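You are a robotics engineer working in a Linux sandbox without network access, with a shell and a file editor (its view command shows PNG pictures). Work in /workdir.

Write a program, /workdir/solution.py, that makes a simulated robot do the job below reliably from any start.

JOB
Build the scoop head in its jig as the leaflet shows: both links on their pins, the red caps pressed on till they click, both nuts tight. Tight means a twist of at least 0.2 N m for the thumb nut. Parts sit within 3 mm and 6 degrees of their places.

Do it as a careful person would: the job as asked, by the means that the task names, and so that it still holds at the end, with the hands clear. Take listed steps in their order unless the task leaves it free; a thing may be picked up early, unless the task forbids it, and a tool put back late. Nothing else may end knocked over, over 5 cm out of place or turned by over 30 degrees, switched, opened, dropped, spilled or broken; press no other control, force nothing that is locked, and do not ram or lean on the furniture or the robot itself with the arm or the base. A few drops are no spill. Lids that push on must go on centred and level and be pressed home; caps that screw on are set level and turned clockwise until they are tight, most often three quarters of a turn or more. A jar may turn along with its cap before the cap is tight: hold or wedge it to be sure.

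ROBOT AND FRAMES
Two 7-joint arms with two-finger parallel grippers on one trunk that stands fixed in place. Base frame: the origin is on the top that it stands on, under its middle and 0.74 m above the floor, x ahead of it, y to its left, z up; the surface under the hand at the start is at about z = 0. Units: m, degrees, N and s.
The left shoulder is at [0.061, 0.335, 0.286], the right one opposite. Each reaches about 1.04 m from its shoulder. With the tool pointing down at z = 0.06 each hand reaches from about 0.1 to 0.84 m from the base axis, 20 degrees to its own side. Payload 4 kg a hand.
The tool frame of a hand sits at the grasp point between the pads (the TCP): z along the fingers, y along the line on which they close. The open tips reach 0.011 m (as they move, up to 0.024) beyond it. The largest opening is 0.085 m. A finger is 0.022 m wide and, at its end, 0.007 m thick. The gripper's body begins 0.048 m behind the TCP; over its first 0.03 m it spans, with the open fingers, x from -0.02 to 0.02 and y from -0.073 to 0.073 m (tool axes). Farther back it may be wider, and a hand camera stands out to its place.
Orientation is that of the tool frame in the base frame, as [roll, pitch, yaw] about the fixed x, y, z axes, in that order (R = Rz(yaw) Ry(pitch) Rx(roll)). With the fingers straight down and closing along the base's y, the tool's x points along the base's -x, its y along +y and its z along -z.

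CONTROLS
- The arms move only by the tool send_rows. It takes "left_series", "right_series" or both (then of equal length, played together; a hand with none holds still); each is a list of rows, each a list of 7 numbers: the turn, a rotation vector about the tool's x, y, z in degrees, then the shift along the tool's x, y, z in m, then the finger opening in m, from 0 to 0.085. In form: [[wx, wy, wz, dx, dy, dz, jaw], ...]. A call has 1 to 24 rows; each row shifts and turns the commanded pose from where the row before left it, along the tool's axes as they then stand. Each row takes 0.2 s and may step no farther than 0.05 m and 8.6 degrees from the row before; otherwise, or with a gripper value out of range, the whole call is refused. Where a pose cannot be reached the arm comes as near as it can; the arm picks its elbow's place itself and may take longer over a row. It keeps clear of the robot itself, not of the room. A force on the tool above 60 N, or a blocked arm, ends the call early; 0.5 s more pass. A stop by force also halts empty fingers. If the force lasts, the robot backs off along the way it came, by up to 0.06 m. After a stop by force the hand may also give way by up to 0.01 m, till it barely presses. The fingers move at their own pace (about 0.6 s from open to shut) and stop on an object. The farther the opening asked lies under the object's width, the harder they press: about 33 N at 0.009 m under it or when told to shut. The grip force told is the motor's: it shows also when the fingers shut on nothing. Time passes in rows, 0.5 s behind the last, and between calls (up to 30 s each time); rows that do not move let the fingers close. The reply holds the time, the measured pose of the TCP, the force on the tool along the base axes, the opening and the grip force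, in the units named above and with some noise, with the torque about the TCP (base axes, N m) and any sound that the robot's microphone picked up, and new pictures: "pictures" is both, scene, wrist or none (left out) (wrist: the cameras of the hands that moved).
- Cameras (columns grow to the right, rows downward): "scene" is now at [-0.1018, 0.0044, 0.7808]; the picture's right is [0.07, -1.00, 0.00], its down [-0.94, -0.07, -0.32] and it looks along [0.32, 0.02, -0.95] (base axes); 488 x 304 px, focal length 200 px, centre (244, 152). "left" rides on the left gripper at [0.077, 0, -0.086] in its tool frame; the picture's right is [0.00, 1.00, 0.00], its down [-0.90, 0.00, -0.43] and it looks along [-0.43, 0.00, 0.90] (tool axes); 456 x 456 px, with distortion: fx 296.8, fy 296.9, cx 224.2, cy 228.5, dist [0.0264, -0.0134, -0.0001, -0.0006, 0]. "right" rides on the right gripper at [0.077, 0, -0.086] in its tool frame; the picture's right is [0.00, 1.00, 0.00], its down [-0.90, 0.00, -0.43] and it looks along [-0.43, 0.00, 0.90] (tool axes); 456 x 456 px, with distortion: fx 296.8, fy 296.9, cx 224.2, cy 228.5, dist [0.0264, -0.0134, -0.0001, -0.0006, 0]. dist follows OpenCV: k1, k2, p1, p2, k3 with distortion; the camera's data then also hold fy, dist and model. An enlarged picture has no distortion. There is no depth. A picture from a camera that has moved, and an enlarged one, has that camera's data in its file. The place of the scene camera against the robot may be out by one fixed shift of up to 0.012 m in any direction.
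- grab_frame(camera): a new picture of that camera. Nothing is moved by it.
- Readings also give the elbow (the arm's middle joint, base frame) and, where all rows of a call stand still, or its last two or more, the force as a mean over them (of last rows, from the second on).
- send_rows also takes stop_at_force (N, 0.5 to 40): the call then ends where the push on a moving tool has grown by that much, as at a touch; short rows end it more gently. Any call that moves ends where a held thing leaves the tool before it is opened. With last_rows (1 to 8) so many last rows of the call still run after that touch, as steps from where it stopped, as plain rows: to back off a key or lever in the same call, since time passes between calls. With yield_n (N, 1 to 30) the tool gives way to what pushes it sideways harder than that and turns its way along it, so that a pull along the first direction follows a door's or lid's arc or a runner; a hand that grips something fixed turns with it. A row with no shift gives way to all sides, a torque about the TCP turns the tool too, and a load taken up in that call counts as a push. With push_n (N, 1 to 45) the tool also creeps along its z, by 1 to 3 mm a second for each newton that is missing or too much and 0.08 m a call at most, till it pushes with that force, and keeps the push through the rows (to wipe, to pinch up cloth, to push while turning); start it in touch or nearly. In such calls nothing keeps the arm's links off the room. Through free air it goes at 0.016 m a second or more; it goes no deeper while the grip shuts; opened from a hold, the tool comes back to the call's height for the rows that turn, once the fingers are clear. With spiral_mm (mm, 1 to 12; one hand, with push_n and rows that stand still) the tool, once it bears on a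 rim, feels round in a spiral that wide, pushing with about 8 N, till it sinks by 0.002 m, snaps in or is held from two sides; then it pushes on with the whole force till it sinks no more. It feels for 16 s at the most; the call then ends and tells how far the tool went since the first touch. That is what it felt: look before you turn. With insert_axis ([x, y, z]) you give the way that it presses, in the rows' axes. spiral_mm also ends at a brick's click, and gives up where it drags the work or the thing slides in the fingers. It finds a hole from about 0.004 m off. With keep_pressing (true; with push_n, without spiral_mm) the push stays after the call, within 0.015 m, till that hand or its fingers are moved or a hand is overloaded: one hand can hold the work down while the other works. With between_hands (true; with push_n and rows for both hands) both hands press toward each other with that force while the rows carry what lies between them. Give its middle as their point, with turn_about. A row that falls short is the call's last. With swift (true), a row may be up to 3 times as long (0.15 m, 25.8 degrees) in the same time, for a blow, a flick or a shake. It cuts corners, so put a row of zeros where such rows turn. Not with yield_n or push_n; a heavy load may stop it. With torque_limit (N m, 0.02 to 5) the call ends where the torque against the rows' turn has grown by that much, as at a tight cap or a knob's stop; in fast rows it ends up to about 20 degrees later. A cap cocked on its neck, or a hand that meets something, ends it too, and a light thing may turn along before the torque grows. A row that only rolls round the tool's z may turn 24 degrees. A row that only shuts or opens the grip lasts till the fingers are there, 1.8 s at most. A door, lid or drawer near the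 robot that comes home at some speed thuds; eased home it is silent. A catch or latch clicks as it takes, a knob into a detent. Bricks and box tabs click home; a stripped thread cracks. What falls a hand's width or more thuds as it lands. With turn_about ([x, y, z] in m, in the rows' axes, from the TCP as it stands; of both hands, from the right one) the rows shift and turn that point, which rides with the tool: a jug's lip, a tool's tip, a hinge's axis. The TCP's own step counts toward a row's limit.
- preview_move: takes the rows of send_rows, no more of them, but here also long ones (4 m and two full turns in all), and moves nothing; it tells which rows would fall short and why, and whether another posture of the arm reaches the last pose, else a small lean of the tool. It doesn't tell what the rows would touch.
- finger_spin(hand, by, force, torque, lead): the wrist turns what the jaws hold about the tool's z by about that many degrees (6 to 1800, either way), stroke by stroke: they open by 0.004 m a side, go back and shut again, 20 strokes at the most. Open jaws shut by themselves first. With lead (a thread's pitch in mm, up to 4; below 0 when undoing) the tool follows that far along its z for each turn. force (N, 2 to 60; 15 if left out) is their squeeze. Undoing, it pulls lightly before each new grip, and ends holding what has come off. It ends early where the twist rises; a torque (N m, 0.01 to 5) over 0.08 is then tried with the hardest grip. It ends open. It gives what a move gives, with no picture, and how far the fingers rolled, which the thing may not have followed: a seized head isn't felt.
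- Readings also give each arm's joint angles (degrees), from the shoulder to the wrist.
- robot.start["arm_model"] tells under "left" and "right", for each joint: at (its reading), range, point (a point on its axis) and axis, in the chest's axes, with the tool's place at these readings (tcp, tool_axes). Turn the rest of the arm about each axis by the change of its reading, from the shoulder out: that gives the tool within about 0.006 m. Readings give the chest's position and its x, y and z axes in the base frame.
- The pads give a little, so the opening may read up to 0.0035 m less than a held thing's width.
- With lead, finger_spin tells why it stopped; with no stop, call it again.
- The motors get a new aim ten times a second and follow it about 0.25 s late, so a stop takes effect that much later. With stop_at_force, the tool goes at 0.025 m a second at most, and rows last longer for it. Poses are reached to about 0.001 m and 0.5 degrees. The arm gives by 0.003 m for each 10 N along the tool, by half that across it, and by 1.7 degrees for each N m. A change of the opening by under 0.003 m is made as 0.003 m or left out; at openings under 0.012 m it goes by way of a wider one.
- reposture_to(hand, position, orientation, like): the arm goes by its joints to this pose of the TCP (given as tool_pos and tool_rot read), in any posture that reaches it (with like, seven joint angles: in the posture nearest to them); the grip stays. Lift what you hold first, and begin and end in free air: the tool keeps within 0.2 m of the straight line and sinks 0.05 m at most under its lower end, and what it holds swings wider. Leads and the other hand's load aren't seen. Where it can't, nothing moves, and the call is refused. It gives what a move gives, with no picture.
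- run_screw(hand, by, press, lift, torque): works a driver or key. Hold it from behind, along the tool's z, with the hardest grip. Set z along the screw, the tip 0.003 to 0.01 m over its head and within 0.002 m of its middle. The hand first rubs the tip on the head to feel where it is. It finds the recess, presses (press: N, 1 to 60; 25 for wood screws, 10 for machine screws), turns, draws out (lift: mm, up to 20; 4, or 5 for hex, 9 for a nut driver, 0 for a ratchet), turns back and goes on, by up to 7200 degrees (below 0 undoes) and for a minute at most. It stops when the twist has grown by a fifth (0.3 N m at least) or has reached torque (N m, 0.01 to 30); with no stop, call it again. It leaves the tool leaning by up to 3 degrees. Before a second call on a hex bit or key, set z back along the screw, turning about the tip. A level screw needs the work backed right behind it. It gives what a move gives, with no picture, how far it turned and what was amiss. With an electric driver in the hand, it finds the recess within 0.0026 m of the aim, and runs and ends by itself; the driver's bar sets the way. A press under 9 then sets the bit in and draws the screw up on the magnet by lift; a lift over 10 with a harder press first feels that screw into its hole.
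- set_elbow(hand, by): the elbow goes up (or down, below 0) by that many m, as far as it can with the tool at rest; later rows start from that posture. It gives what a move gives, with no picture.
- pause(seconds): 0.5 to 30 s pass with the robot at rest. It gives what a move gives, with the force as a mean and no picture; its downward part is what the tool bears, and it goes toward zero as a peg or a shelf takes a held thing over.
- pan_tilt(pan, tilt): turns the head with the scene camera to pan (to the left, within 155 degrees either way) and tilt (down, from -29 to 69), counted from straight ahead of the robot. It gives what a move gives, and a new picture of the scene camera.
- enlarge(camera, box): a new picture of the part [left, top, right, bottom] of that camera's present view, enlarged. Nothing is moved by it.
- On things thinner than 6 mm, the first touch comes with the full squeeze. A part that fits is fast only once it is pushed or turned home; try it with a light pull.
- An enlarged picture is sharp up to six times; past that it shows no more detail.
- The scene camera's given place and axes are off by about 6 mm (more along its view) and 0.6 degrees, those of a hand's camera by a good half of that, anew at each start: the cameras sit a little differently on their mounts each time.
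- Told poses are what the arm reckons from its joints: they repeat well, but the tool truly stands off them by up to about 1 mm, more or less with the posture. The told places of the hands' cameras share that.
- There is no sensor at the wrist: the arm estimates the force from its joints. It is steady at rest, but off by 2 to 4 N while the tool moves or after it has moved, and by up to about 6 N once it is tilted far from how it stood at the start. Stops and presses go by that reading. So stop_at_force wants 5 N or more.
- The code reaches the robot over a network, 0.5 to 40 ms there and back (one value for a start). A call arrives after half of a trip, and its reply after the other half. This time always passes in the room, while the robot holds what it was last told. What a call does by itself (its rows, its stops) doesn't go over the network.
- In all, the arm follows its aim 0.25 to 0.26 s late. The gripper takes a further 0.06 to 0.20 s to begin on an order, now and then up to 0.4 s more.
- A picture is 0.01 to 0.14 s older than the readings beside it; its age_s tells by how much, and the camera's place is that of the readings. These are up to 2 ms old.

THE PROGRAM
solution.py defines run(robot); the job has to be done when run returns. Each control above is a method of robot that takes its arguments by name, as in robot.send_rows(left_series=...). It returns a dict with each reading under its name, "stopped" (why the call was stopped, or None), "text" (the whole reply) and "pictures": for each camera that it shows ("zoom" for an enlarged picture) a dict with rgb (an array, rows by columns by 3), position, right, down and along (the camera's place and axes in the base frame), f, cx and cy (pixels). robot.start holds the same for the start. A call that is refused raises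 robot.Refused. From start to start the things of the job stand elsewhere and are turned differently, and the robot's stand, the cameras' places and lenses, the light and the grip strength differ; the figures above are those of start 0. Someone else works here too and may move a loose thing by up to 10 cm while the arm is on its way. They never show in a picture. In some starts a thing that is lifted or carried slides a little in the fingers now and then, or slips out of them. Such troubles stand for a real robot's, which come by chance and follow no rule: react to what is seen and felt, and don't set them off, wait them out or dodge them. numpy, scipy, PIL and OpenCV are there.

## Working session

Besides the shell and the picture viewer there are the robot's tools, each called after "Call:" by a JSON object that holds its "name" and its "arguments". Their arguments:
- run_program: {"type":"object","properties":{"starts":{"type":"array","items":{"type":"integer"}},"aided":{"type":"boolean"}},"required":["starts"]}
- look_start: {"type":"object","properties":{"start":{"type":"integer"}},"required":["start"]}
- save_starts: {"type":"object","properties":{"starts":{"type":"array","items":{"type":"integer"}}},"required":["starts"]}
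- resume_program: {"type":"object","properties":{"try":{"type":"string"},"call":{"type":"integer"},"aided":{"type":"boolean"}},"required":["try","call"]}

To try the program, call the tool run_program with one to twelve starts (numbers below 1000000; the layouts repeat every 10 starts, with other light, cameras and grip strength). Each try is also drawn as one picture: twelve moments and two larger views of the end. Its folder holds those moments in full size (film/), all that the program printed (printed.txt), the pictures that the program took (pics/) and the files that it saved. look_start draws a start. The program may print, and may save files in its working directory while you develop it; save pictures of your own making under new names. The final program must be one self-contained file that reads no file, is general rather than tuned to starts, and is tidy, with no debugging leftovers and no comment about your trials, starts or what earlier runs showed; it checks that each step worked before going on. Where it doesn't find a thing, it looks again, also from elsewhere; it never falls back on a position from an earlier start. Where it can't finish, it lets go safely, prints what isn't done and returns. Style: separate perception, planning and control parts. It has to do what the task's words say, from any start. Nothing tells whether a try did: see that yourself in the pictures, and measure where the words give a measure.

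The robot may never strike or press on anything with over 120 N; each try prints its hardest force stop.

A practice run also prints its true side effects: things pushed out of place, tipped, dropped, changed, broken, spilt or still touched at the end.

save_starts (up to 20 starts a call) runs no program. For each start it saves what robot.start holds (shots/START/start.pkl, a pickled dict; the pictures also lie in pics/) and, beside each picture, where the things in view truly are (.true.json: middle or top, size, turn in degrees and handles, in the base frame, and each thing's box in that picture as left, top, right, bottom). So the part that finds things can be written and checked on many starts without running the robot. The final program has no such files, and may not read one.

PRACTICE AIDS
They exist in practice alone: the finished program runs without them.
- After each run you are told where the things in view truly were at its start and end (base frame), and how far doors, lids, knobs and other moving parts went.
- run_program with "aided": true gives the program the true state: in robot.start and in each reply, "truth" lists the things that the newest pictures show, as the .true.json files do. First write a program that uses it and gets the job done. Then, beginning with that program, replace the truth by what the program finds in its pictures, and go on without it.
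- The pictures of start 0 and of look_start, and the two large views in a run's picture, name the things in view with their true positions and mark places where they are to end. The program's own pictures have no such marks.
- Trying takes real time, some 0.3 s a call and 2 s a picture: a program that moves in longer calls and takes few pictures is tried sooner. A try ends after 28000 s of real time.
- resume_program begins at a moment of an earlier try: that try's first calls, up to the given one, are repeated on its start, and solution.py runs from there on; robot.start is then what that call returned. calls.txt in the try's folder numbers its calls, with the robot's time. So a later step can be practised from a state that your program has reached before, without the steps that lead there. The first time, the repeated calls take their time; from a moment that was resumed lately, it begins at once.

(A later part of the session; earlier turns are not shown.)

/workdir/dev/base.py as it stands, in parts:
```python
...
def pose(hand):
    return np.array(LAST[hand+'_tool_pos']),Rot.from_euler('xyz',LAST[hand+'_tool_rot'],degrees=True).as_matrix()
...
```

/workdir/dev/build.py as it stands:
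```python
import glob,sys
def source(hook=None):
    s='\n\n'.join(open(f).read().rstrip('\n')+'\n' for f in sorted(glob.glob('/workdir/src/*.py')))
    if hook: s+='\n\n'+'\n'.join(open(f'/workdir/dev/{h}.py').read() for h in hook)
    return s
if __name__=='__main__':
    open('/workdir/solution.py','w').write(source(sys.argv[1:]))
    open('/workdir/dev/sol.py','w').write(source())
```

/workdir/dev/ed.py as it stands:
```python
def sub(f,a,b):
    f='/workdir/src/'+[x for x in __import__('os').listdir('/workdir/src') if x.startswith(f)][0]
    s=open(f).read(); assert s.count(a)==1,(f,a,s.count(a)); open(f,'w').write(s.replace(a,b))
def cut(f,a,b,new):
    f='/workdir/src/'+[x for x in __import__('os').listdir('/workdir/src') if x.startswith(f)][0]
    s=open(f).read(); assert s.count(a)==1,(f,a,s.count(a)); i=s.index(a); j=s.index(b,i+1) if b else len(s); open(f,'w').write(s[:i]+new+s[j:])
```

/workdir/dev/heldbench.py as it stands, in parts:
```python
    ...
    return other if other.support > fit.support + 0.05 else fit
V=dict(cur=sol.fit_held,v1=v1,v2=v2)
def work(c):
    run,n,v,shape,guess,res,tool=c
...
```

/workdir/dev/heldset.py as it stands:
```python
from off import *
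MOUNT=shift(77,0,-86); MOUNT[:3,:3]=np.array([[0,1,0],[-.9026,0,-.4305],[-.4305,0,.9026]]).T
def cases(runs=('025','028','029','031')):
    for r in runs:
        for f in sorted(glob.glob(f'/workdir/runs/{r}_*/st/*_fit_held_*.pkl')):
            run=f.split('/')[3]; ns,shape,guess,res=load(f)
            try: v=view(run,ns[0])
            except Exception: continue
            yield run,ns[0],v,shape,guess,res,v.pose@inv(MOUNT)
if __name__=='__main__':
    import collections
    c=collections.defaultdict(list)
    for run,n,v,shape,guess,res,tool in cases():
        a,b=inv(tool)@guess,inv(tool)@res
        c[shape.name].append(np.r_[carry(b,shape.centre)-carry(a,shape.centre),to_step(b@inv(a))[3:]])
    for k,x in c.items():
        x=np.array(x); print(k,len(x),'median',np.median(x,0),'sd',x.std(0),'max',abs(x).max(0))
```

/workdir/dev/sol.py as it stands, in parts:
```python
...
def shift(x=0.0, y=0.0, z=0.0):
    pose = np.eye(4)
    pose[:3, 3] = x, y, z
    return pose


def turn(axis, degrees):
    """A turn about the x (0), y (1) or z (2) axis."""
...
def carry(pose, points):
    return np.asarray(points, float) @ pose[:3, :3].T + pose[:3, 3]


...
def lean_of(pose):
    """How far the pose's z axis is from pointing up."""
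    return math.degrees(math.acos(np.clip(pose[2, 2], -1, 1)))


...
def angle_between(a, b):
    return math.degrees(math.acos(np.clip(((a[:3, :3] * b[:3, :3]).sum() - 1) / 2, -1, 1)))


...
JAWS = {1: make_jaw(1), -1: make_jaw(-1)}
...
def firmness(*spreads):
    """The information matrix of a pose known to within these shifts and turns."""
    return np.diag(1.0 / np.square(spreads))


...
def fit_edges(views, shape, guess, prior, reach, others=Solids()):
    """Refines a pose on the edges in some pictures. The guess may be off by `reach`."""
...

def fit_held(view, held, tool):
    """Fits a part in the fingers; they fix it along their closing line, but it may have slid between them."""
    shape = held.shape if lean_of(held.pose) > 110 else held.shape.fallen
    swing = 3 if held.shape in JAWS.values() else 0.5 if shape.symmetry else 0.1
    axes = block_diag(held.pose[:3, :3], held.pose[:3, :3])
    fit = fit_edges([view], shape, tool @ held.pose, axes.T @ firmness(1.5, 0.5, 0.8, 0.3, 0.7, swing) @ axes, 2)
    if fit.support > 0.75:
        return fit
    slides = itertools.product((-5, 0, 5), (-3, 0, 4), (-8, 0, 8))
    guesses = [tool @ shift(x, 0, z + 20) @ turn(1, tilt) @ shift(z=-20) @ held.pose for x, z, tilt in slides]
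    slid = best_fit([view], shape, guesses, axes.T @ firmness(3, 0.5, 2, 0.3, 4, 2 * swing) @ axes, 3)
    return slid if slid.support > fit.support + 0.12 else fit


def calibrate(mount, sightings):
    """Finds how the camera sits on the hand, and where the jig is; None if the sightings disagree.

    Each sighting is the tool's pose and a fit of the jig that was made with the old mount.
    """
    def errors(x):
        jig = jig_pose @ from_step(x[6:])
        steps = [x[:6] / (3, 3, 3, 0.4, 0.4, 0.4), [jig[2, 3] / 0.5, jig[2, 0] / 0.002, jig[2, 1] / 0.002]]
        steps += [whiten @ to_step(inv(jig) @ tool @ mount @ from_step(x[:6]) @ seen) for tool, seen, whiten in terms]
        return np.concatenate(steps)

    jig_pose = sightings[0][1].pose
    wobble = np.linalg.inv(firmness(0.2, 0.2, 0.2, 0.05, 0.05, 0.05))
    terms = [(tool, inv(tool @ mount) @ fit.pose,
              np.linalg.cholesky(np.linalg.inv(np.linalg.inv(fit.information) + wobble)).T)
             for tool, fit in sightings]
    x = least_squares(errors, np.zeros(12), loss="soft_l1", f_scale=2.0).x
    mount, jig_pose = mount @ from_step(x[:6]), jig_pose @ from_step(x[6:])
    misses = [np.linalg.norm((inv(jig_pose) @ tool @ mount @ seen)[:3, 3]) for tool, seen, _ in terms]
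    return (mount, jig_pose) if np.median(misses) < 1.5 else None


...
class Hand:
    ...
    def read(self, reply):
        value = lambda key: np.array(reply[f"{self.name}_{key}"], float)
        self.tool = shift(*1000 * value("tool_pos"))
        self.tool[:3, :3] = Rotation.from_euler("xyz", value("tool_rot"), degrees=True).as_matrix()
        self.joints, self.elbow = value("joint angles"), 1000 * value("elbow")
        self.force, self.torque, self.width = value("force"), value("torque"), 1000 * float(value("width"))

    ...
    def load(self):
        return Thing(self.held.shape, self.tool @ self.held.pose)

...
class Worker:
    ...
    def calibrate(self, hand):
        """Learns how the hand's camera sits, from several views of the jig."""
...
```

```bash
cd /workdir/dev; cat > _e.py <<'E'
s=open('heldbench.py').read()
new='''def v3(view, held, tool):
    shape = held.shape if lean_of(held.pose) > 110 else held.shape.fallen
    swing = 3 if held.shape in JAWS.values() else 0.5 if shape.symmetry else 0.1
    axes = block_diag(held.pose[:3, :3], held.pose[:3, :3]); believed = tool @ held.pose
    def merit(fit):
        return fit.support - 0.01 * math.dist(carry(fit.pose, shape.centre), carry(believed, shape.centre)) - 0.005 * angle_between(fit.pose, believed)
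    firm, slack = (axes.T @ firmness(*s) @ axes for s in ((1.5, 0.5, 0.8, 0.3, 0.7, swing), (3, 0.5, 2, 0.3, 4, 2 * swing)))
    fit = fit_edges([view], shape, believed, firm, 2)
    if fit.support > 0.88: return fit
    fits = [fit, fit_edges([view], shape, believed, firm, 5)]
    slides = itertools.product((-5, 0, 5), (-3, 0, 4), (-8, 0, 8))
    guesses = [tool @ shift(x, 0, z + 20) @ turn(1, tilt) @ shift(z=-20) @ held.pose for x, z, tilt in slides]
    fits += [fit_edges([view], shape, guess, prior, 3) for guess in guesses for prior in (slack,)]
    rough = max((fit_edges([view], held.shape.fallen, guess, slack, 3) for guess in guesses), key=merit)
    fits.append(fit_edges([view], shape, rough.pose, firm, 1.5))
    best = max(fits, key=merit)
    return best if merit(best) > merit(fit) + 0.04 else fit
def v4(view, held, tool):
    shape = held.shape if lean_of(held.pose) > 110 else held.shape.fallen
    swing = 3 if held.shape in JAWS.values() else 0.5 if shape.symmetry else 0.1
    axes = block_diag(held.pose[:3, :3], held.pose[:3, :3]); believed = tool @ held.pose
    def merit(fit):
        return fit.support - 0.01 * math.dist(carry(fit.pose, shape.centre), carry(believed, shape.centre)) - 0.008 * angle_between(fit.pose, believed)
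    firm, slack = (axes.T @ firmness(*s) @ axes for s in ((1.5, 0.5, 0.8, 0.3, 0.7, swing), (3, 0.5, 2, 0.3, 4, 2 * swing)))
    fit = fit_edges([view], shape, believed, firm, 2)
    if fit.support > 0.85: return fit
    slides = itertools.product((-5, 0, 5), (-3, 0, 4), (-8, 0, 8))
    slid = max((fit_edges([view], shape, tool @ shift(x, 0, z + 20) @ turn(1, tilt) @ shift(z=-20) @ held.pose, slack if tilt else firm, 3) for x, z, tilt in slides), key=merit)
    return slid if merit(slid) > merit(fit) + 0.04 else fit
V=dict(cur=sol.fit_held,v1=v1,v3=v3,v4=v4)
'''
s=s.replace("V=dict(cur=sol.fit_held,v1=v1,v2=v2)\n",new)
open('heldbench.py','w').write(s)
E
python3 _e.py; time timeout 570 python3 heldbench.py
```

```text
bush   none   | cur n81 med 0.00 >1.3: 1 >2.5: 1 lost: 0 t0.01 | v1 n81 med 0.00 >1.3: 0 >2.5: 0 lost: 0 t0.02 | v3 n81 med 0.00 >1.3: 2 >2.5: 2 lost: 0 t0.11 | v4 n81 med 0.00 >1.3: 3 >2.5: 2 lost: 0 t0.05
bush   small  | cur n81 med 0.20 >1.3: 1 >2.5: 1 lost: 0 t0.06 | v1 n81 med 0.22 >1.3: 0 >2.5: 0 lost: 0 t0.03 | v3 n81 med 0.20 >1.3: 4 >2.5: 3 lost: 0 t0.18 | v4 n81 med 0.25 >1.3: 4 >2.5: 3 lost: 0 t0.08
bush   big    | cur n81 med 0.33 >1.3:12 >2.5: 8 lost: 0 t0.16 | v1 n81 med 0.33 >1.3: 4 >2.5: 0 lost: 0 t0.10 | v3 n81 med 0.29 >1.3: 4 >2.5: 2 lost: 0 t0.34 | v4 n81 med 0.32 >1.3: 5 >2.5: 3 lost: 0 t0.16
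bush   tilt   | cur n81 med 0.46 >1.3:31 >2.5:16 lost: 0 t0.10 | v1 n81 med 0.46 >1.3:26 >2.5:11 lost: 0 t0.07 | v3 n81 med 0.37 >1.3:19 >2.5:12 lost: 0 t0.32 | v4 n81 med 0.41 >1.3:24 >2.5:13 lost: 0 t0.14
cap    none   | cur n27 med 0.00 >1.3: 0 >2.5: 0 lost: 0 t0.01 | v1 n27 med 0.00 >1.3: 0 >2.5: 0 lost: 0 t0.02 | v3 n27 med 0.00 >1.3: 0 >2.5: 0 lost: 0 t0.17 | v4 n27 med 0.00 >1.3: 0 >2.5: 0 lost: 0 t0.07
cap    small  | cur n27 med 0.21 >1.3: 0 >2.5: 0 lost: 0 t0.03 | v1 n27 med 0.20 >1.3: 0 >2.5: 0 lost: 0 t0.03 | v3 n27 med 0.10 >1.3: 0 >2.5: 0 lost: 0 t0.20 | v4 n27 med 0.21 >1.3: 0 >2.5: 0 lost: 0 t0.09
cap    big    | cur n27 med 0.24 >1.3: 2 >2.5: 1 lost: 0 t0.14 | v1 n27 med 0.24 >1.3: 1 >2.5: 1 lost: 0 t0.11 | v3 n27 med 0.26 >1.3: 0 >2.5: 0 lost: 0 t0.35 | v4 n27 med 0.26 >1.3: 0 >2.5: 0 lost: 0 t0.18
cap    tilt   | cur n27 med 0.18 >1.3: 2 >2.5: 0 lost: 0 t0.13 | v1 n27 med 0.18 >1.3: 1 >2.5: 0 lost: 0 t0.11 | v3 n27 med 0.18 >1.3: 0 >2.5: 0 lost: 0 t0.37 | v4 n27 med 0.13 >1.3: 0 >2.5: 0 lost: 0 t0.18
cover  none   | cur n12 med 0.00 >1.3: 0 >2.5: 0 lost: 1 t0.03 | v1 n12 med 0.00 >1.3: 0 >2.5: 0 lost: 1 t0.05 | v3 n12 med 0.00 >1.3: 0 >2.5: 0 lost: 1 t0.10 | v4 n12 med 0.00 >1.3: 0 >2.5: 0 lost: 1 t0.05
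cover  small  | cur n12 med 0.14 >1.3: 1 >2.5: 0 lost: 1 t0.05 | v1 n12 med 0.04 >1.3: 1 >2.5: 0 lost: 1 t0.07 | v3 n12 med 0.07 >1.3: 1 >2.5: 0 lost: 1 t0.19 | v4 n12 med 0.14 >1.3: 1 >2.5: 0 lost: 1 t0.10
cover  big    | cur n12 med 0.04 >1.3: 1 >2.5: 1 lost: 1 t0.16 | v1 n12 med 0.05 >1.3: 0 >2.5: 0 lost: 1 t0.18 | v3 n12 med 0.04 >1.3: 0 >2.5: 0 lost: 1 t0.37 | v4 n12 med 0.05 >1.3: 0 >2.5: 0 lost: 1 t0.18
cover  tilt   | cur n12 med 0.07 >1.3: 0 >2.5: 0 lost: 1 t0.13 | v1 n12 med 0.06 >1.3: 0 >2.5: 0 lost: 1 t0.11 | v3 n12 med 0.05 >1.3: 0 >2.5: 0 lost: 1 t0.41 | v4 n12 med 0.03 >1.3: 0 >2.5: 0 lost: 1 t0.16
jaw    none   | cur n25 med 0.07 >1.3: 0 >2.5: 0 lost: 0 t0.04 | v1 n25 med 0.07 >1.3: 1 >2.5: 1 lost: 1 t0.05 | v3 n25 med 0.07 >1.3: 1 >2.5: 0 lost: 0 t0.18 | v4 n25 med 0.07 >1.3: 1 >2.5: 0 lost: 0 t0.06
jaw    small  | cur n25 med 0.16 >1.3: 0 >2.5: 0 lost: 0 t0.08 | v1 n25 med 0.16 >1.3: 1 >2.5: 0 lost: 1 t0.05 | v3 n25 med 0.17 >1.3: 0 >2.5: 0 lost: 0 t0.22 | v4 n25 med 0.16 >1.3: 0 >2.5: 0 lost: 0 t0.08
jaw    big    | cur n25 med 0.22 >1.3: 1 >2.5: 0 lost: 0 t0.13 | v1 n25 med 0.25 >1.3: 2 >2.5: 1 lost: 1 t0.08 | v3 n25 med 0.19 >1.3: 1 >2.5: 0 lost: 0 t0.38 | v4 n25 med 0.22 >1.3: 1 >2.5: 0 lost: 0 t0.14
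jaw    tilt   | cur n25 med 0.58 >1.3: 5 >2.5: 3 lost: 0 t0.17 | v1 n25 med 0.83 >1.3: 6 >2.5: 2 lost: 1 t0.12 | v3 n25 med 0.39 >1.3: 4 >2.5: 2 lost: 0 t0.50 | v4 n25 med 0.50 >1.3: 4 >2.5: 1 lost: 0 t0.20
link   none   | cur n45 med 0.00 >1.3: 0 >2.5: 0 lost: 0 t0.02 | v1 n45 med 0.01 >1.3: 0 >2.5: 0 lost: 0 t0.03 | v3 n45 med 0.01 >1.3: 0 >2.5: 0 lost: 0 t0.05 | v4 n45 med 0.01 >1.3: 1 >2.5: 1 lost: 0 t0.03
link   small  | cur n45 med 0.22 >1.3: 1 >2.5: 0 lost: 0 t0.07 | v1 n45 med 0.18 >1.3: 0 >2.5: 0 lost: 0 t0.08 | v3 n45 med 0.22 >1.3: 0 >2.5: 0 lost: 0 t0.20 | v4 n45 med 0.28 >1.3: 1 >2.5: 0 lost: 0 t0.09
link   big    | cur n45 med 0.16 >1.3: 0 >2.5: 0 lost: 0 t0.16 | v1 n45 med 0.26 >1.3: 0 >2.5: 0 lost: 0 t0.12 | v3 n45 med 0.22 >1.3: 0 >2.5: 0 lost: 0 t0.37 | v4 n45 med 0.30 >1.3: 0 >2.5: 0 lost: 0 t0.18
link   tilt   | cur n45 med 0.41 >1.3: 4 >2.5: 0 lost: 0 t0.15 | v1 n45 med 0.25 >1.3: 3 >2.5: 0 lost: 0 t0.11 | v3 n45 med 0.27 >1.3: 2 >2.5: 0 lost: 0 t0.38 | v4 n45 med 0.45 >1.3: 4 >2.5: 2 lost: 0 t0.19
nut    none   | cur n26 med 0.00 >1.3: 0 >2.5: 0 lost: 0 t0.02 | v1 n26 med 0.01 >1.3: 1 >2.5: 1 lost: 0 t0.02 | v3 n26 med 0.00 >1.3: 0 >2.5: 0 lost: 0 t0.03 | v4 n26 med 0.00 >1.3: 0 >2.5: 0 lost: 0 t0.02
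nut    small  | cur n26 med 0.31 >1.3: 0 >2.5: 0 lost: 0 t0.04 | v1 n26 med 0.33 >1.3: 0 >2.5: 0 lost: 0 t0.03 | v3 n26 med 0.31 >1.3: 0 >2.5: 0 lost: 0 t0.09 | v4 n26 med 0.31 >1.3: 0 >2.5: 0 lost: 0 t0.04
nut    big    | cur n26 med 0.68 >1.3: 6 >2.5: 1 lost: 0 t0.09 | v1 n26 med 0.70 >1.3: 5 >2.5: 0 lost: 0 t0.07 | v3 n26 med 0.51 >1.3: 2 >2.5: 0 lost: 0 t0.27 | v4 n26 med 0.59 >1.3: 4 >2.5: 0 lost: 0 t0.12
nut    tilt   | cur n26 med 0.75 >1.3: 7 >2.5: 2 lost: 0 t0.06 | v1 n26 med 0.70 >1.3: 7 >2.5: 1 lost: 0 t0.10 | v3 n26 med 0.68 >1.3: 3 >2.5: 2 lost: 0 t0.30 | v4 n26 med 0.68 >1.3: 3 >2.5: 1 lost: 0 t0.13
slider none   | cur n16 med 0.00 >1.3: 0 >2.5: 0 lost: 0 t0.06 | v1 n16 med 0.00 >1.3: 0 >2.5: 0 lost: 0 t0.08 | v3 n16 med 0.00 >1.3: 0 >2.5: 0 lost: 0 t0.21 | v4 n16 med 0.00 >1.3: 0 >2.5: 0 lost: 0 t0.10
slider small  | cur n16 med 0.08 >1.3: 2 >2.5: 0 lost: 0 t0.08 | v1 n16 med 0.09 >1.3: 0 >2.5: 0 lost: 0 t0.10 | v3 n16 med 0.09 >1.3: 0 >2.5: 0 lost: 0 t0.34 | v4 n16 med 0.09 >1.3: 0 >2.5: 0 lost: 0 t0.12
slider big    | cur n16 med 0.11 >1.3: 1 >2.5: 0 lost: 0 t0.26 | v1 n16 med 0.10 >1.3: 0 >2.5: 0 lost: 0 t0.18 | v3 n16 med 0.13 >1.3: 0 >2.5: 0 lost: 0 t0.59 | v4 n16 med 0.15 >1.3: 1 >2.5: 0 lost: 0 t0.29
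slider tilt   | cur n16 med 0.08 >1.3: 0 >2.5: 0 lost: 0 t0.38 | v1 n16 med 0.09 >1.3: 0 >2.5: 0 lost: 0 t0.33 | v3 n16 med 0.12 >1.3: 0 >2.5: 0 lost: 0 t0.80 | v4 n16 med 0.15 >1.3: 0 >2.5: 0 lost: 0 t0.37
real	4m22.013s
user	8m12.698s
sys	0m0.866s
```

```bash
cd /workdir/dev; cat > _e.py <<'E'
s=open('heldbench.py').read()
new='''def v5(view, held, tool, rough=False):
    shape = held.shape if lean_of(held.pose) > 110 else held.shape.fallen
    swing = 3 if held.shape in JAWS.values() else 0.5 if shape.symmetry else 0.1
    axes = block_diag(held.pose[:3, :3], held.pose[:3, :3]); believed = tool @ held.pose
    def merit(fit):
        return fit.support - 0.01 * math.dist(carry(fit.pose, shape.centre), carry(believed, shape.centre)) - 0.005 * angle_between(fit.pose, believed)
    firm, slack = (axes.T @ firmness(*s) @ axes for s in ((1.5, 0.5, 0.8, 0.3, 0.7, swing), (3, 0.5, 2, 0.3, 4, 2 * swing)))
    fits = [fit_edges([view], shape, believed, firm, reach) for reach in (2, 5)]
    if max(fit.support for fit in fits) < 0.8:
        slides = itertools.product((-5, 0, 5), (-3, 0, 4), (-8, 0, 8))
        guesses = [tool @ shift(x, 0, z + 20) @ turn(1, tilt) @ shift(z=-20) @ held.pose for x, z, tilt in slides]
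        if rough: guesses = [fit_edges([view], held.shape.fallen, guess, slack, 3).pose for guess in guesses] + guesses
        fits += [fit_edges([view], shape, guess, slack, 3) for guess in guesses]
    return max(fits, key=merit)
V=dict(v5=v5,v6=lambda *a:v5(*a,True))
'''
s=s.replace("V=dict(cur=sol.fit_held,v1=v1,v3=v3,v4=v4)\n",new)
open('heldbench.py','w').write(s)
E
python3 _e.py; time timeout 570 python3 heldbench.py; python3 - <<'E'
import pickle
R=pickle.load(open('heldbench.pkl','rb'))
for r in R:
    if r[1] in('none','small') and (r[3]>1.3 or r[5]<.66): print(r[:3],[round(float(x),2) for x in r[3:6]],r[7:])
E
```

```text
bush   none   | v5 n81 med 0.00 >1.3: 0 >2.5: 0 lost: 0 t0.02 | v6 n81 med 0.00 >1.3: 0 >2.5: 0 lost: 0 t0.02
bush   small  | v5 n81 med 0.22 >1.3: 2 >2.5: 1 lost: 0 t0.03 | v6 n81 med 0.22 >1.3: 1 >2.5: 1 lost: 0 t0.04
bush   big    | v5 n81 med 0.37 >1.3: 8 >2.5: 3 lost: 0 t0.09 | v6 n81 med 0.37 >1.3: 7 >2.5: 2 lost: 0 t0.23
bush   tilt   | v5 n81 med 0.53 >1.3:30 >2.5:13 lost: 0 t0.06 | v6 n81 med 0.53 >1.3:29 >2.5:12 lost: 0 t0.16
cap    none   | v5 n27 med 0.00 >1.3: 0 >2.5: 0 lost: 0 t0.02 | v6 n27 med 0.00 >1.3: 0 >2.5: 0 lost: 0 t0.02
cap    small  | v5 n27 med 0.20 >1.3: 0 >2.5: 0 lost: 0 t0.03 | v6 n27 med 0.20 >1.3: 0 >2.5: 0 lost: 0 t0.04
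cap    big    | v5 n27 med 0.24 >1.3: 1 >2.5: 1 lost: 0 t0.10 | v6 n27 med 0.25 >1.3: 1 >2.5: 1 lost: 0 t0.27
cap    tilt   | v5 n27 med 0.19 >1.3: 1 >2.5: 0 lost: 0 t0.10 | v6 n27 med 0.23 >1.3: 1 >2.5: 0 lost: 0 t0.27
cover  none   | v5 n12 med 0.00 >1.3: 0 >2.5: 0 lost: 1 t0.04 | v6 n12 med 0.00 >1.3: 0 >2.5: 0 lost: 1 t0.08
cover  small  | v5 n12 med 0.04 >1.3: 1 >2.5: 0 lost: 1 t0.06 | v6 n12 med 0.04 >1.3: 0 >2.5: 0 lost: 1 t0.14
cover  big    | v5 n12 med 0.04 >1.3: 0 >2.5: 0 lost: 1 t0.16 | v6 n12 med 0.04 >1.3: 0 >2.5: 0 lost: 1 t0.43
cover  tilt   | v5 n12 med 0.04 >1.3: 0 >2.5: 0 lost: 1 t0.09 | v6 n12 med 0.05 >1.3: 0 >2.5: 0 lost: 1 t0.25
jaw    none   | v5 n25 med 0.07 >1.3: 0 >2.5: 0 lost: 0 t0.04 | v6 n25 med 0.07 >1.3: 0 >2.5: 0 lost: 0 t0.09
jaw    small  | v5 n25 med 0.16 >1.3: 0 >2.5: 0 lost: 0 t0.04 | v6 n25 med 0.16 >1.3: 0 >2.5: 0 lost: 0 t0.09
jaw    big    | v5 n25 med 0.23 >1.3: 1 >2.5: 0 lost: 0 t0.07 | v6 n25 med 0.23 >1.3: 1 >2.5: 0 lost: 0 t0.18
jaw    tilt   | v5 n25 med 0.89 >1.3: 5 >2.5: 1 lost: 0 t0.10 | v6 n25 med 0.61 >1.3: 5 >2.5: 1 lost: 0 t0.27
link   none   | v5 n45 med 0.01 >1.3: 0 >2.5: 0 lost: 0 t0.02 | v6 n45 med 0.01 >1.3: 0 >2.5: 0 lost: 0 t0.03
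link   small  | v5 n45 med 0.21 >1.3: 0 >2.5: 0 lost: 0 t0.06 | v6 n45 med 0.21 >1.3: 1 >2.5: 0 lost: 0 t0.13
link   big    | v5 n45 med 0.23 >1.3: 0 >2.5: 0 lost: 0 t0.11 | v6 n45 med 0.23 >1.3: 0 >2.5: 0 lost: 0 t0.28
link   tilt   | v5 n45 med 0.31 >1.3: 3 >2.5: 0 lost: 0 t0.09 | v6 n45 med 0.27 >1.3: 3 >2.5: 0 lost: 0 t0.24
nut    none   | v5 n26 med 0.01 >1.3: 1 >2.5: 1 lost: 0 t0.02 | v6 n26 med 0.01 >1.3: 1 >2.5: 1 lost: 0 t0.02
nut    small  | v5 n26 med 0.31 >1.3: 0 >2.5: 0 lost: 0 t0.03 | v6 n26 med 0.31 >1.3: 0 >2.5: 0 lost: 0 t0.05
nut    big    | v5 n26 med 0.70 >1.3: 5 >2.5: 0 lost: 0 t0.06 | v6 n26 med 0.70 >1.3: 5 >2.5: 0 lost: 0 t0.14
nut    tilt   | v5 n26 med 0.70 >1.3: 5 >2.5: 1 lost: 0 t0.08 | v6 n26 med 0.67 >1.3: 5 >2.5: 1 lost: 0 t0.21
slider none   | v5 n16 med 0.00 >1.3: 0 >2.5: 0 lost: 0 t0.06 | v6 n16 med 0.00 >1.3: 0 >2.5: 0 lost: 0 t0.14
slider small  | v5 n16 med 0.08 >1.3: 0 >2.5: 0 lost: 0 t0.08 | v6 n16 med 0.08 >1.3: 0 >2.5: 0 lost: 0 t0.19
slider big    | v5 n16 med 0.10 >1.3: 0 >2.5: 0 lost: 0 t0.14 | v6 n16 med 0.09 >1.3: 0 >2.5: 0 lost: 0 t0.39
slider tilt   | v5 n16 med 0.11 >1.3: 0 >2.5: 0 lost: 0 t0.24 | v6 n16 med 0.11 >1.3: 0 >2.5: 0 lost: 0 t0.67
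('bush', 'small', 'v5') [3.63, 3.72, 0.89] ('025_start40', 114)
('bush', 'small', 'v6') [3.63, 3.72, 0.89] ('025_start40', 114)
('cover', 'none', 'v5') [0.0, 0.0, 0.6] ('028_start47', 496)
('cover', 'none', 'v6') [0.0, 0.0, 0.6] ('028_start47', 496)
('cover', 'small', 'v5') [0.02, 0.32, 0.6] ('028_start47', 496)
('cover', 'small', 'v6') [0.08, 0.71, 0.6] ('028_start47', 496)
('nut', 'none', 'v5') [2.53, 3.49, 0.85] ('028_start47', 851)
('nut', 'none', 'v6') [2.53, 3.49, 0.85] ('028_start47', 851)
('link', 'small', 'v6') [1.4, 1.36, 0.85] ('029_start53', 204)
('cover', 'small', 'v5') [1.73, 1.25, 0.7] ('031_start65', 584)
('bush', 'small', 'v5') [1.88, 1.53, 0.86] ('031_start66', 164)
real	1m43.291s
user	3m20.500s
sys	0m0.524s
```

```bash
cd /workdir/dev; cat > _e.py <<'E'
from ed import *
cut('30','def fit_held(view, held, tool):','def calibrate(mount','''def fit_held(view, held, tool):
    """Fits a part in the fingers; they fix it along their closing line, but it may have slid between them."""
    def merit(fit):
        slide = math.dist(carry(fit.pose, shape.centre), carry(believed, shape.centre))
        return fit.support - 0.01 * slide - 0.005 * angle_between(fit.pose, believed)

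    shape, believed = held.shape if lean_of(held.pose) > 110 else held.shape.fallen, tool @ held.pose
    swing = 3 if held.shape in JAWS.values() else 0.5 if shape.symmetry else 0.1
    axes = block_diag(held.pose[:3, :3], held.pose[:3, :3])
    firm = axes.T @ firmness(1.5, 0.5, 0.8, 0.3, 0.7, swing) @ axes
    slack = axes.T @ firmness(3, 0.5, 2, 0.3, 4, 2 * swing) @ axes
    fits = [fit_edges([view], shape, believed, firm, reach) for reach in (2, 5)]
    if max(fit.support for fit in fits) < 0.8:
        slides = itertools.product((-4.5, 0, 4.5), (-3, 0, 4), (-8, 0, 8))
        guesses = [tool @ shift(x, 0, z + 20) @ turn(1, tilt) @ shift(z=-20) @ held.pose for x, z, tilt in slides]
        rough = shape if shape.symmetry else held.shape.fallen
        slid = max((fit_edges([view], rough, guess, slack, 3) for guess in guesses), key=merit)
        fits.append(fit_edges([view], shape, slid.pose, firm, 1.5))
    return max(fits, key=merit)


''')
s=open('heldbench.py').read()
s=s.replace("V=dict(v5=v5,v6=lambda *a:v5(*a,True))\n","V=dict(cur=sol.fit_held)\n")
open('heldbench.py','w').write(s)
E
python3 _e.py; python3 build.py; time timeout 570 python3 heldbench.py; python3 - <<'E'
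import pickle
R=pickle.load(open('heldbench.pkl','rb'))
for r in R:
    if r[1] in('none','small') and (r[3]>1.3 or r[5]<.66): print(r[:3],[round(float(x),2) for x in r[3:6]],r[7:])
E
```

```text
bush   none   | cur n81 med 0.00 >1.3: 0 >2.5: 0 lost: 0 t0.02
bush   small  | cur n81 med 0.22 >1.3: 0 >2.5: 0 lost: 0 t0.02
bush   big    | cur n81 med 0.33 >1.3: 4 >2.5: 0 lost: 0 t0.08
bush   tilt   | cur n81 med 0.45 >1.3:26 >2.5:11 lost: 0 t0.06
cap    none   | cur n27 med 0.00 >1.3: 0 >2.5: 0 lost: 0 t0.02
cap    small  | cur n27 med 0.20 >1.3: 0 >2.5: 0 lost: 0 t0.02
cap    big    | cur n27 med 0.24 >1.3: 1 >2.5: 1 lost: 0 t0.09
cap    tilt   | cur n27 med 0.18 >1.3: 1 >2.5: 0 lost: 0 t0.09
cover  none   | cur n12 med 0.00 >1.3: 0 >2.5: 0 lost: 1 t0.03
cover  small  | cur n12 med 0.04 >1.3: 0 >2.5: 0 lost: 1 t0.05
cover  big    | cur n12 med 0.06 >1.3: 0 >2.5: 0 lost: 1 t0.14
cover  tilt   | cur n12 med 0.05 >1.3: 0 >2.5: 0 lost: 1 t0.09
jaw    none   | cur n25 med 0.07 >1.3: 0 >2.5: 0 lost: 0 t0.04
jaw    small  | cur n25 med 0.16 >1.3: 0 >2.5: 0 lost: 0 t0.04
jaw    big    | cur n25 med 0.25 >1.3: 1 >2.5: 0 lost: 0 t0.06
jaw    tilt   | cur n25 med 0.61 >1.3: 5 >2.5: 1 lost: 0 t0.09
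link   none   | cur n45 med 0.01 >1.3: 0 >2.5: 0 lost: 0 t0.02
link   small  | cur n45 med 0.20 >1.3: 0 >2.5: 0 lost: 0 t0.05
link   big    | cur n45 med 0.21 >1.3: 0 >2.5: 0 lost: 0 t0.10
link   tilt   | cur n45 med 0.22 >1.3: 3 >2.5: 0 lost: 0 t0.09
nut    none   | cur n26 med 0.01 >1.3: 1 >2.5: 1 lost: 0 t0.02
nut    small  | cur n26 med 0.33 >1.3: 0 >2.5: 0 lost: 0 t0.03
nut    big    | cur n26 med 0.72 >1.3: 5 >2.5: 0 lost: 0 t0.06
nut    tilt   | cur n26 med 0.70 >1.3: 7 >2.5: 1 lost: 0 t0.08
slider none   | cur n16 med 0.00 >1.3: 0 >2.5: 0 lost: 0 t0.06
slider small  | cur n16 med 0.08 >1.3: 0 >2.5: 0 lost: 0 t0.08
slider big    | cur n16 med 0.08 >1.3: 0 >2.5: 0 lost: 0 t0.13
slider tilt   | cur n16 med 0.06 >1.3: 0 >2.5: 0 lost: 0 t0.23
('cover', 'none', 'cur') [0.0, 0.0, 0.6] ('028_start47', 496)
('cover', 'small', 'cur') [0.02, 0.32, 0.6] ('028_start47', 496)
('nut', 'none', 'cur') [2.53, 3.49, 0.85] ('028_start47', 851)
real	0m28.213s
user	0m53.913s
sys	0m0.456s
```

```bash
cd /workdir; cat dev/lg.sh; grep -n 'STEP\|!!\|heard' runs/031_start69/log.txt | cut -c1-170 | head -90
```

```text
#!/bin/bash
# lg.sh RUN [from] [to] : log without joint hints
f=$(ls -d /workdir/runs/$1* | head -1)/log.txt
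sed -e 's/\(left\|right\) joints allow a turn about the tool.s z of: \[[^]]*\]//; s/ \+/ /g; s/send_rows/sr/; s/stop_at_force/saf/; s/| *$//' $f | awk -v a=${2:-0} -v b=${3:-99999} '{ if (match($0,/^\[[0-9]+/)) n=substr($0,2,RLENGTH-1)+0; if (n>=a && n<=b) print }' | cut -c1-${W:-260}
3:[16 18s t=0] === STEP left jaw
69:[62 121s t=68] === STEP right jaw
121:[92 171s t=101] === STEP front bush
192:[140 275s t=172] === STEP back bush
282:[197 394s t=246] === STEP slider
349:[241 480s t=297] === STEP left link
515:[366 715s t=420]   !! Trouble the left link did not go on
530:[377 733s t=437] === STEP left link
658:[475 905s t=526]   !! Trouble the left link did not go on
673:[486 927s t=542] === STEP left link
803:[586 1126s t=634]   !! Trouble the left link did not go on
827:[601 1164s t=658] === STEP left link
957:[701 1350s t=753]   !! Trouble the left link did not go on
974:[714 1375s t=773] === STEP left link
1105:[815 1555s t=865]   !! Trouble the left link did not go on
1122:[828 1583s t=886] === STEP left link
1253:[929 1708s t=985]   !! Trouble the left link did not go on
1278:[945 1731s t=1013] === STEP left link
1297:[954 1740s t=1023]   !! Trouble the link does not lie as it did
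1300:[956 1741s t=1026] === STEP left link
1433:[1059 1863s t=1118]   !! Trouble the left link did not go on
1449:[1071 1892s t=1137] === STEP left link
1572:[1154 2041s t=1219] === STEP right link
1698:[1233 2182s t=1310] === STEP left cap
1740:[1258 2233s t=1340]   . send_rows r 4 {'stop_at_force': 12} [264.4  54.8  97.6] [-179.9    0.1  -75.1] w 13.5 F [-1.5 -2.8 13.2] | right joints allow a turn about th
1753:[1264 2241s t=1345] === STEP right cap
1795:[1289 2276s t=1372]   . send_rows r 4 {'stop_at_force': 12} [192.5  52.9  99.3] [179.9  -0.1 -75.2] w 14.0 F [-0.9 -2.4  7.2] | right joints allow a turn about the t
1808:[1295 2283s t=1378] === STEP cover
1857:[1323 2321s t=1410] === STEP front nut
1933:[1377 2656s t=1658] === STEP back nut
1957:[1391 2682s t=1682]   !! Trouble the nut is not where it seemed to be
1958:[1391 2682s t=1682] === STEP back nut
2013:[1436 2774s t=1764]   !! Trouble the nut is not where it seemed to be
2014:[1436 2774s t=1764] === STEP back nut
2043:[1457 2819s t=1802]   !! Trouble the nut is not where it seemed to be
2051:[1459 2821s t=1804] === STEP back nut
```

```bash
cd /workdir; W=220 dev/lg.sh 031_start69 218 262; cat dev/sliderx.py
```

```text
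[218 437s t=272] fit_held slider [218] (228.1,124.0,112.5 yaw -89.8 lean 0.4) d [ 0.18 0.02 0.15 -0.01 -0.28 0.08] sup 0.92
[218 437s t=272] fit jig [217, 218] (227.6,75.8,0.1 yaw -89.9 lean 0.1) d [-0.4 0.13 -0.38 -0.02 -0.01 -0.04] sup 0.85
[219 438s t=273] . sr l 1 [226.8 175.6 137.4] [-179.8 0.1 90.1] w 26.0 F [ 1.8 -0.5 -0.3] 
[220 440s t=274] . sr l 2 [227.8 174.3 125.5] [179.7 -0.5 90.1] w 26.0 F [-0.1 -0.9 0. ] 
[221 441s t=275] . sr l 1 [227.6 175.7 125.3] [-179.8 0.1 90.1] w 26.0 F [ 0.3 -0.1 -0.1] 
[221 441s t=275] slide_on left slider (227.5,175.2,77.1 yaw 90.0 lean 179.8)
[222 446s t=278] . sr l 18 {'saf': 8} [228.3 175.5 96.5] [-179.8 0.1 90.1] w 26.0 F [ 0.6 -0.9 1. ] | stopped in row 12 (left hand): the force on the tool changed by as much as was asked; the commanded pose now lies on t
[223 447s t=279] . sr l 2 {'push_n': 6} [228.7 175.4 96.4] [-179.7 0.1 90. ] w 26.0 F [-1. -0.7 7.4] 
[224 449s t=280] . sr l 2 {'push_n': 6} [228.6 175.4 96.4] [-179.8 0.1 90.1] w 26.0 F [ 0.6 -0.4 4.2] 
[225 450s t=281] . sr l 2 {'push_n': 6} [227.4 175.3 96.4] [-179.9 0.1 90.1] w 26.0 F [1.4 1.3 2.9] 
[226 452s t=282] . sr l 2 {'push_n': 6} [227.6 174.8 96.4] [-179.8 0.1 90.1] w 26.0 F [1. 2.6 6.6] 
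[227 453s t=282] . sr l 2 {'push_n': 6} [228.4 176.3 96.5] [-179.8 0.1 90. ] w 26.0 F [-0.8 -1.7 5.8] 
[228 454s t=283] . sr l 2 {'push_n': 6} [229.6 176.1 96.4] [-179.6 0.1 90. ] w 26.0 F [-2.5 -0.1 6.6] 
[229 457s t=284] . sr l 2 {'push_n': 6} [229. 174. 96.4] [-179.7 0.1 90.1] w 26.0 F [-0.2 2.2 6.4] 
[230 459s t=285] . sr l 2 {'push_n': 6} [228. 173.4 96.5] [-179.9 0.1 90.2] w 26.0 F [1.8 0. 5.8] 
[231 461s t=286] . sr l 2 {'push_n': 6} [227.4 173.9 96.5] [-180. 0.2 90.1] w 26.0 F [ 2.1 -1.7 4.8] 
[232 463s t=287] . sr l 2 {'push_n': 6} [226.7 177.7 94.1] [-179.8 0.1 90.1] w 26.0 F [ 0.1 -0.8 0.1] 
[233 466s t=289] . sr l 7 {'saf': 12} [227.1 177.7 77.4] [-179.8 0.1 90.1] w 26.0 F [-0.5 0.1 10.8] 
[234 468s t=290] . sr l 1 [227.1 177.7 77.4] [-179.8 0.1 90.1] w 26.0 F [-0.1 -0.3 7.5] 
[235 470s t=291] . sr l 7 {'saf': 7} [227.3 175.3 77.3] [-179.9 0.1 90.1] w 26.0 F [1.6 0.3 4. ] | stopped in row 3 (left hand): the force on the tool changed by as much as was asked; the commanded pose now lies on the r
[236 473s t=293] . sr l 1 [227.2 175.4 77.3] [-179.8 0.1 90.1] w 32.8 F [ 1.2 -0.3 -0.1] 
[237 474s t=294] . sr l 4 [226.8 175.3 91.5] [-179.9 0.1 90.1] w 32.8 F [-0.7 -0.2 -0.4] 
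[238 476s t=295] . sr l 3 [227.1 175.8 135.3] [-179.9 0.1 90.1] w 32.8 F [ 0.5 -0.1 -1.2] 
[238 476s t=295] seen_in_place left slider
[239 477s t=296] . sr l 1 [232.8 138.1 140.3] [-179.8 -0.1 90.1] w 32.8 F [ 0.3 0.6 -0.2] 
[240 478s t=297] . pause r {'seconds': 0.5} [ 434.9 -465.6 341.6] [-179.8 -0.2 -110. ] w 17.5 F [-0.1 -0.9 0. ] 
[241 480s t=297] fit jig [241] (227.5,74.5,0.1 yaw -89.9 lean 0.1) d [ 1.32 -0.05 -0. 0. 0. 0.01] sup 0.91
[241 480s t=297] fit left jaw [241] (241.8,74.4,21.6 yaw -89.1 lean 0.1) d [ 0.09 0. 0.11 0. -0. 0.27] sup 0.93
[241 480s t=297] fit right jaw [241] (213.4,74.3,21.6 yaw -90.0 lean 0.1) d [ 0.11 -0.01 0.12 0. -0. -0.11] sup 0.96
[241 480s t=297] fit slider [241] (227.2,121.6,52.1 yaw -89.7 lean 0.1) d [-2.03 -0.28 -0. 0. 0. 0.23] sup 0.76
[241 480s t=297] fit slider [241] (227.1,121.7,52.0 yaw -89.7 lean 0.1) d [-0.06 -0.05 -0.03 0.01 0.05 -0.03] sup 0.74
[241 480s t=297] seen_in_place -> True 3.7s
[241 480s t=297] === STEP left link
[241 480s t=297] search jig
[241 480s t=297] search link
[241 480s t=297] choose (-12.8,24.3,61.0 yaw 20.1 lean 0.0)
[241 481s t=297] choose -> left link at (176.0,-298.1,16.1 yaw 93.7 lean 0.1) grasp (175.2,-284.8,44.1 yaw 93.7 lean 165.0) open 23.4 merit 5 direct False onward False rest 0 goal (216.3,-107.4,0.0 yaw 120.0 lean 0.0) 0.
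[241 481s t=297] calibrate left
[241 481s t=297] look_at_part left 
[242 485s t=301] . sr l 11 [ 180.9 -273.1 158.3] [-179.9 14.7 93.7] w 32.8 F [ 0.1 -0.3 0. ] 
[243 486s t=302] . pause r {'seconds': 0.5} [ 434.9 -465.6 341.7] [-179.8 -0.2 -110. ] w 17.5 F [ 0.1 -0.9 0. ] 
[244 487s t=302] update 0.1 s cover 327,-63,-0; cap 430,-209,-1; nut 292,-61,25; cap 326,336,-2; link 180,483,15; nut 226,351,0; board 235,501,0; board 233,-298,-0; link 176,-302,15; nut 310,-346,8
[245 489s t=302] fit_loose link [245] (176.2,-302.1,15.2 yaw 94.1 lean 0.0) d [0.03 0.09 0.22 0.07 0.17 0.02] sup 0.99
[245 489s t=302] choose (-12.8,24.3,61.0 yaw 20.1 lean 0.0) left
[245 490s t=302] choose -> left link at (176.2,-302.1,15.2 yaw 94.1 lean 0.0) grasp (175.2,-288.8,43.2 yaw 94.1 lean 165.0) open 23.4 merit 2 direct False onward False rest 0 goal (136.4,-67.1,0.0 yaw 150.0 lean 0.0) 1.0
[245 490s t=302] pick left 
[246 492s t=304] . sr l 1 [ 175.3 -289.3 138. ] [-179.8 15. 94.2] w 23.5 F [-0.1 0.3 0. ] 
[247 494s t=306] . sr l 4 [ 175.1 -289. 59.3] [-179.8 14.9 94.2] w 23.5 F [0.5 0.6 0.3] 
[248 495s t=306] . pause r {'seconds': 0.5} [ 434.9 -465.6 341.6] [-179.9 -0.2 -110. ] w 17.5 F [ 0. -1.1 0. ] 
[249 497s t=306] fit_loose link [249] (175.9,-302.3,15.0 yaw 94.1 lean 0.0) d [-0.19 0.34 -0.12 0. -0. 0.02] sup 0.95
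[249 497s t=306] fit_loose link [249, 245] (176.1,-302.3,15.0 yaw 94.1 lean 0.0) d [ 0.03 -0.24 -0.06 0. 0.01 -0.02] sup 0.88
[250 498s t=307] . sr l 1 [ 175.3 -288.4 58.4] [-179.8 14.9 94.2] w 23.5 F [ 0.9 -0.3 0.6] 
[251 499s t=308] . sr l 1 [ 175.4 -288.8 59.8] [-179.8 15. 94.2] w 23.5 F [ 0.8 -0.5 -0.2] 
[252 500s t=309] . sr l 1 [ 175.4 -289. 58.7] [-179.8 14.9 94.2] w 23.5 F [0.3 0.5 0.9] 
[253 501s t=310] . sr l 4 {'saf': 8} [ 175.1 -288.9 42.7] [-179.8 14.9 94.2] w 23.5 F [1.5 0.2 0.7] 
[254 503s t=311] . sr l 1 [ 174.9 -288.9 43.2] [179.8 15.2 94.2] w 11.5 F [ 1.1 -0.1 -0.5] 
[255 505s t=312] . sr l 3 [ 175.1 -288.4 51.3] [179.8 15.2 94.2] w 11.5 F [-0.3 -1. -1.5] 
[256 508s t=314] . sr l 6 [ 175. -289.3 140.7] [179.8 15.2 94.1] w 11.5 F [ 1. -0.3 -0.9] 
[256 508s t=314] put_down left (136.4,-67.1,0.0 yaw 150.0 lean 0.0)
[257 513s t=317] . sr l 10 [ 168.6 -179.3 140.2] [179.9 5.9 31.9] w 11.5 F [ 0. -1.4 0.5] 
[258 518s t=319] . sr l 10 [148.1 -73.8 139.6] [179.8 15.1 -29.9] w 11.5 F [ 0.4 -0.2 0. ] 
[259 520s t=320] . pause r {'seconds': 0.5} [ 434.9 -465.6 341.6] [-179.8 -0.2 -110. ] w 17.5 F [ 0. -0.9 -0.1] 
[260 522s t=320] look_at_load left
[261 524s t=320] fit_held link [261] (136.3,-67.3,111.5 yaw 150.4 lean 0.4) d [ 0.23 0.03 -0.26 -0.07 0.25 0.22] sup 0.93
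[261 524s t=320] update 0.0 s cover 327,-63,-0; cap 430,-209,-1; nut 292,-61,25; cap 326,336,-2; link 180,483,15; nut 226,351,0; board 235,501,0; board 233,-298,-0; nut 310,-346,8
[262 527s t=322] . sr l 5 [148.3 -73.2 53. ] [-179.8 15.4 -30.2] w 11.5 F [ 0. -0.5 1.9] 
import glob,re,sys,math
for d in sorted(sum((glob.glob(f'/workdir/runs/{p}_*') for p in sys.argv[1:]),[])):
    try: L=open(d+'/log.txt').read().split('\n')
    except: continue
    out=[];step=''
    for i,l in enumerate(L):
        if '=== STEP' in l: 
            s=l.split('STEP ')[1]
            if s!=step and out: out.append('|')
            step=s
        m=re.search(r' fit (jig|slider) \[(.*?)\] \(([-\d.]+),([-\d.]+),([-\d.]+) yaw ([-\d.]+).* sup ([\d.]+)',l)
        if m:
            x,y,yaw,sup=map(float,(m[3],m[4],m[6],m[7]))
            if m[1]=='jig': J=x,y,math.radians(yaw)
            elif step in('slider','left link','right link','left cap'): out.append(f"{(x-J[0])*math.cos(J[2])+(y-J[1])*math.sin(J[2])+45:.1f}/{int(sup*100)}")
        if "{'stop_at_force': 7}" in l:
            p=re.search(r'\[ *([-\d.]+) +([-\d.]+) +([-\d.]+) *\]',l); q=re.search(r'\[ *([-\d.]+) +([-\d.]+) +([-\d.]+) *\]',L[i-1]); r=re.search(r'stopped in row (\d+)',l)
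            F=re.search(r'F (\[.*?\])',l)[1]
            out.append(f"push {math.hypot(float(p[1])-float(q[1]),float(p[2])-float(q[2])):.1f} row {r[1] if r else '-'} {F}")
    print(d[-2:],' '.join(out)[:230])
```

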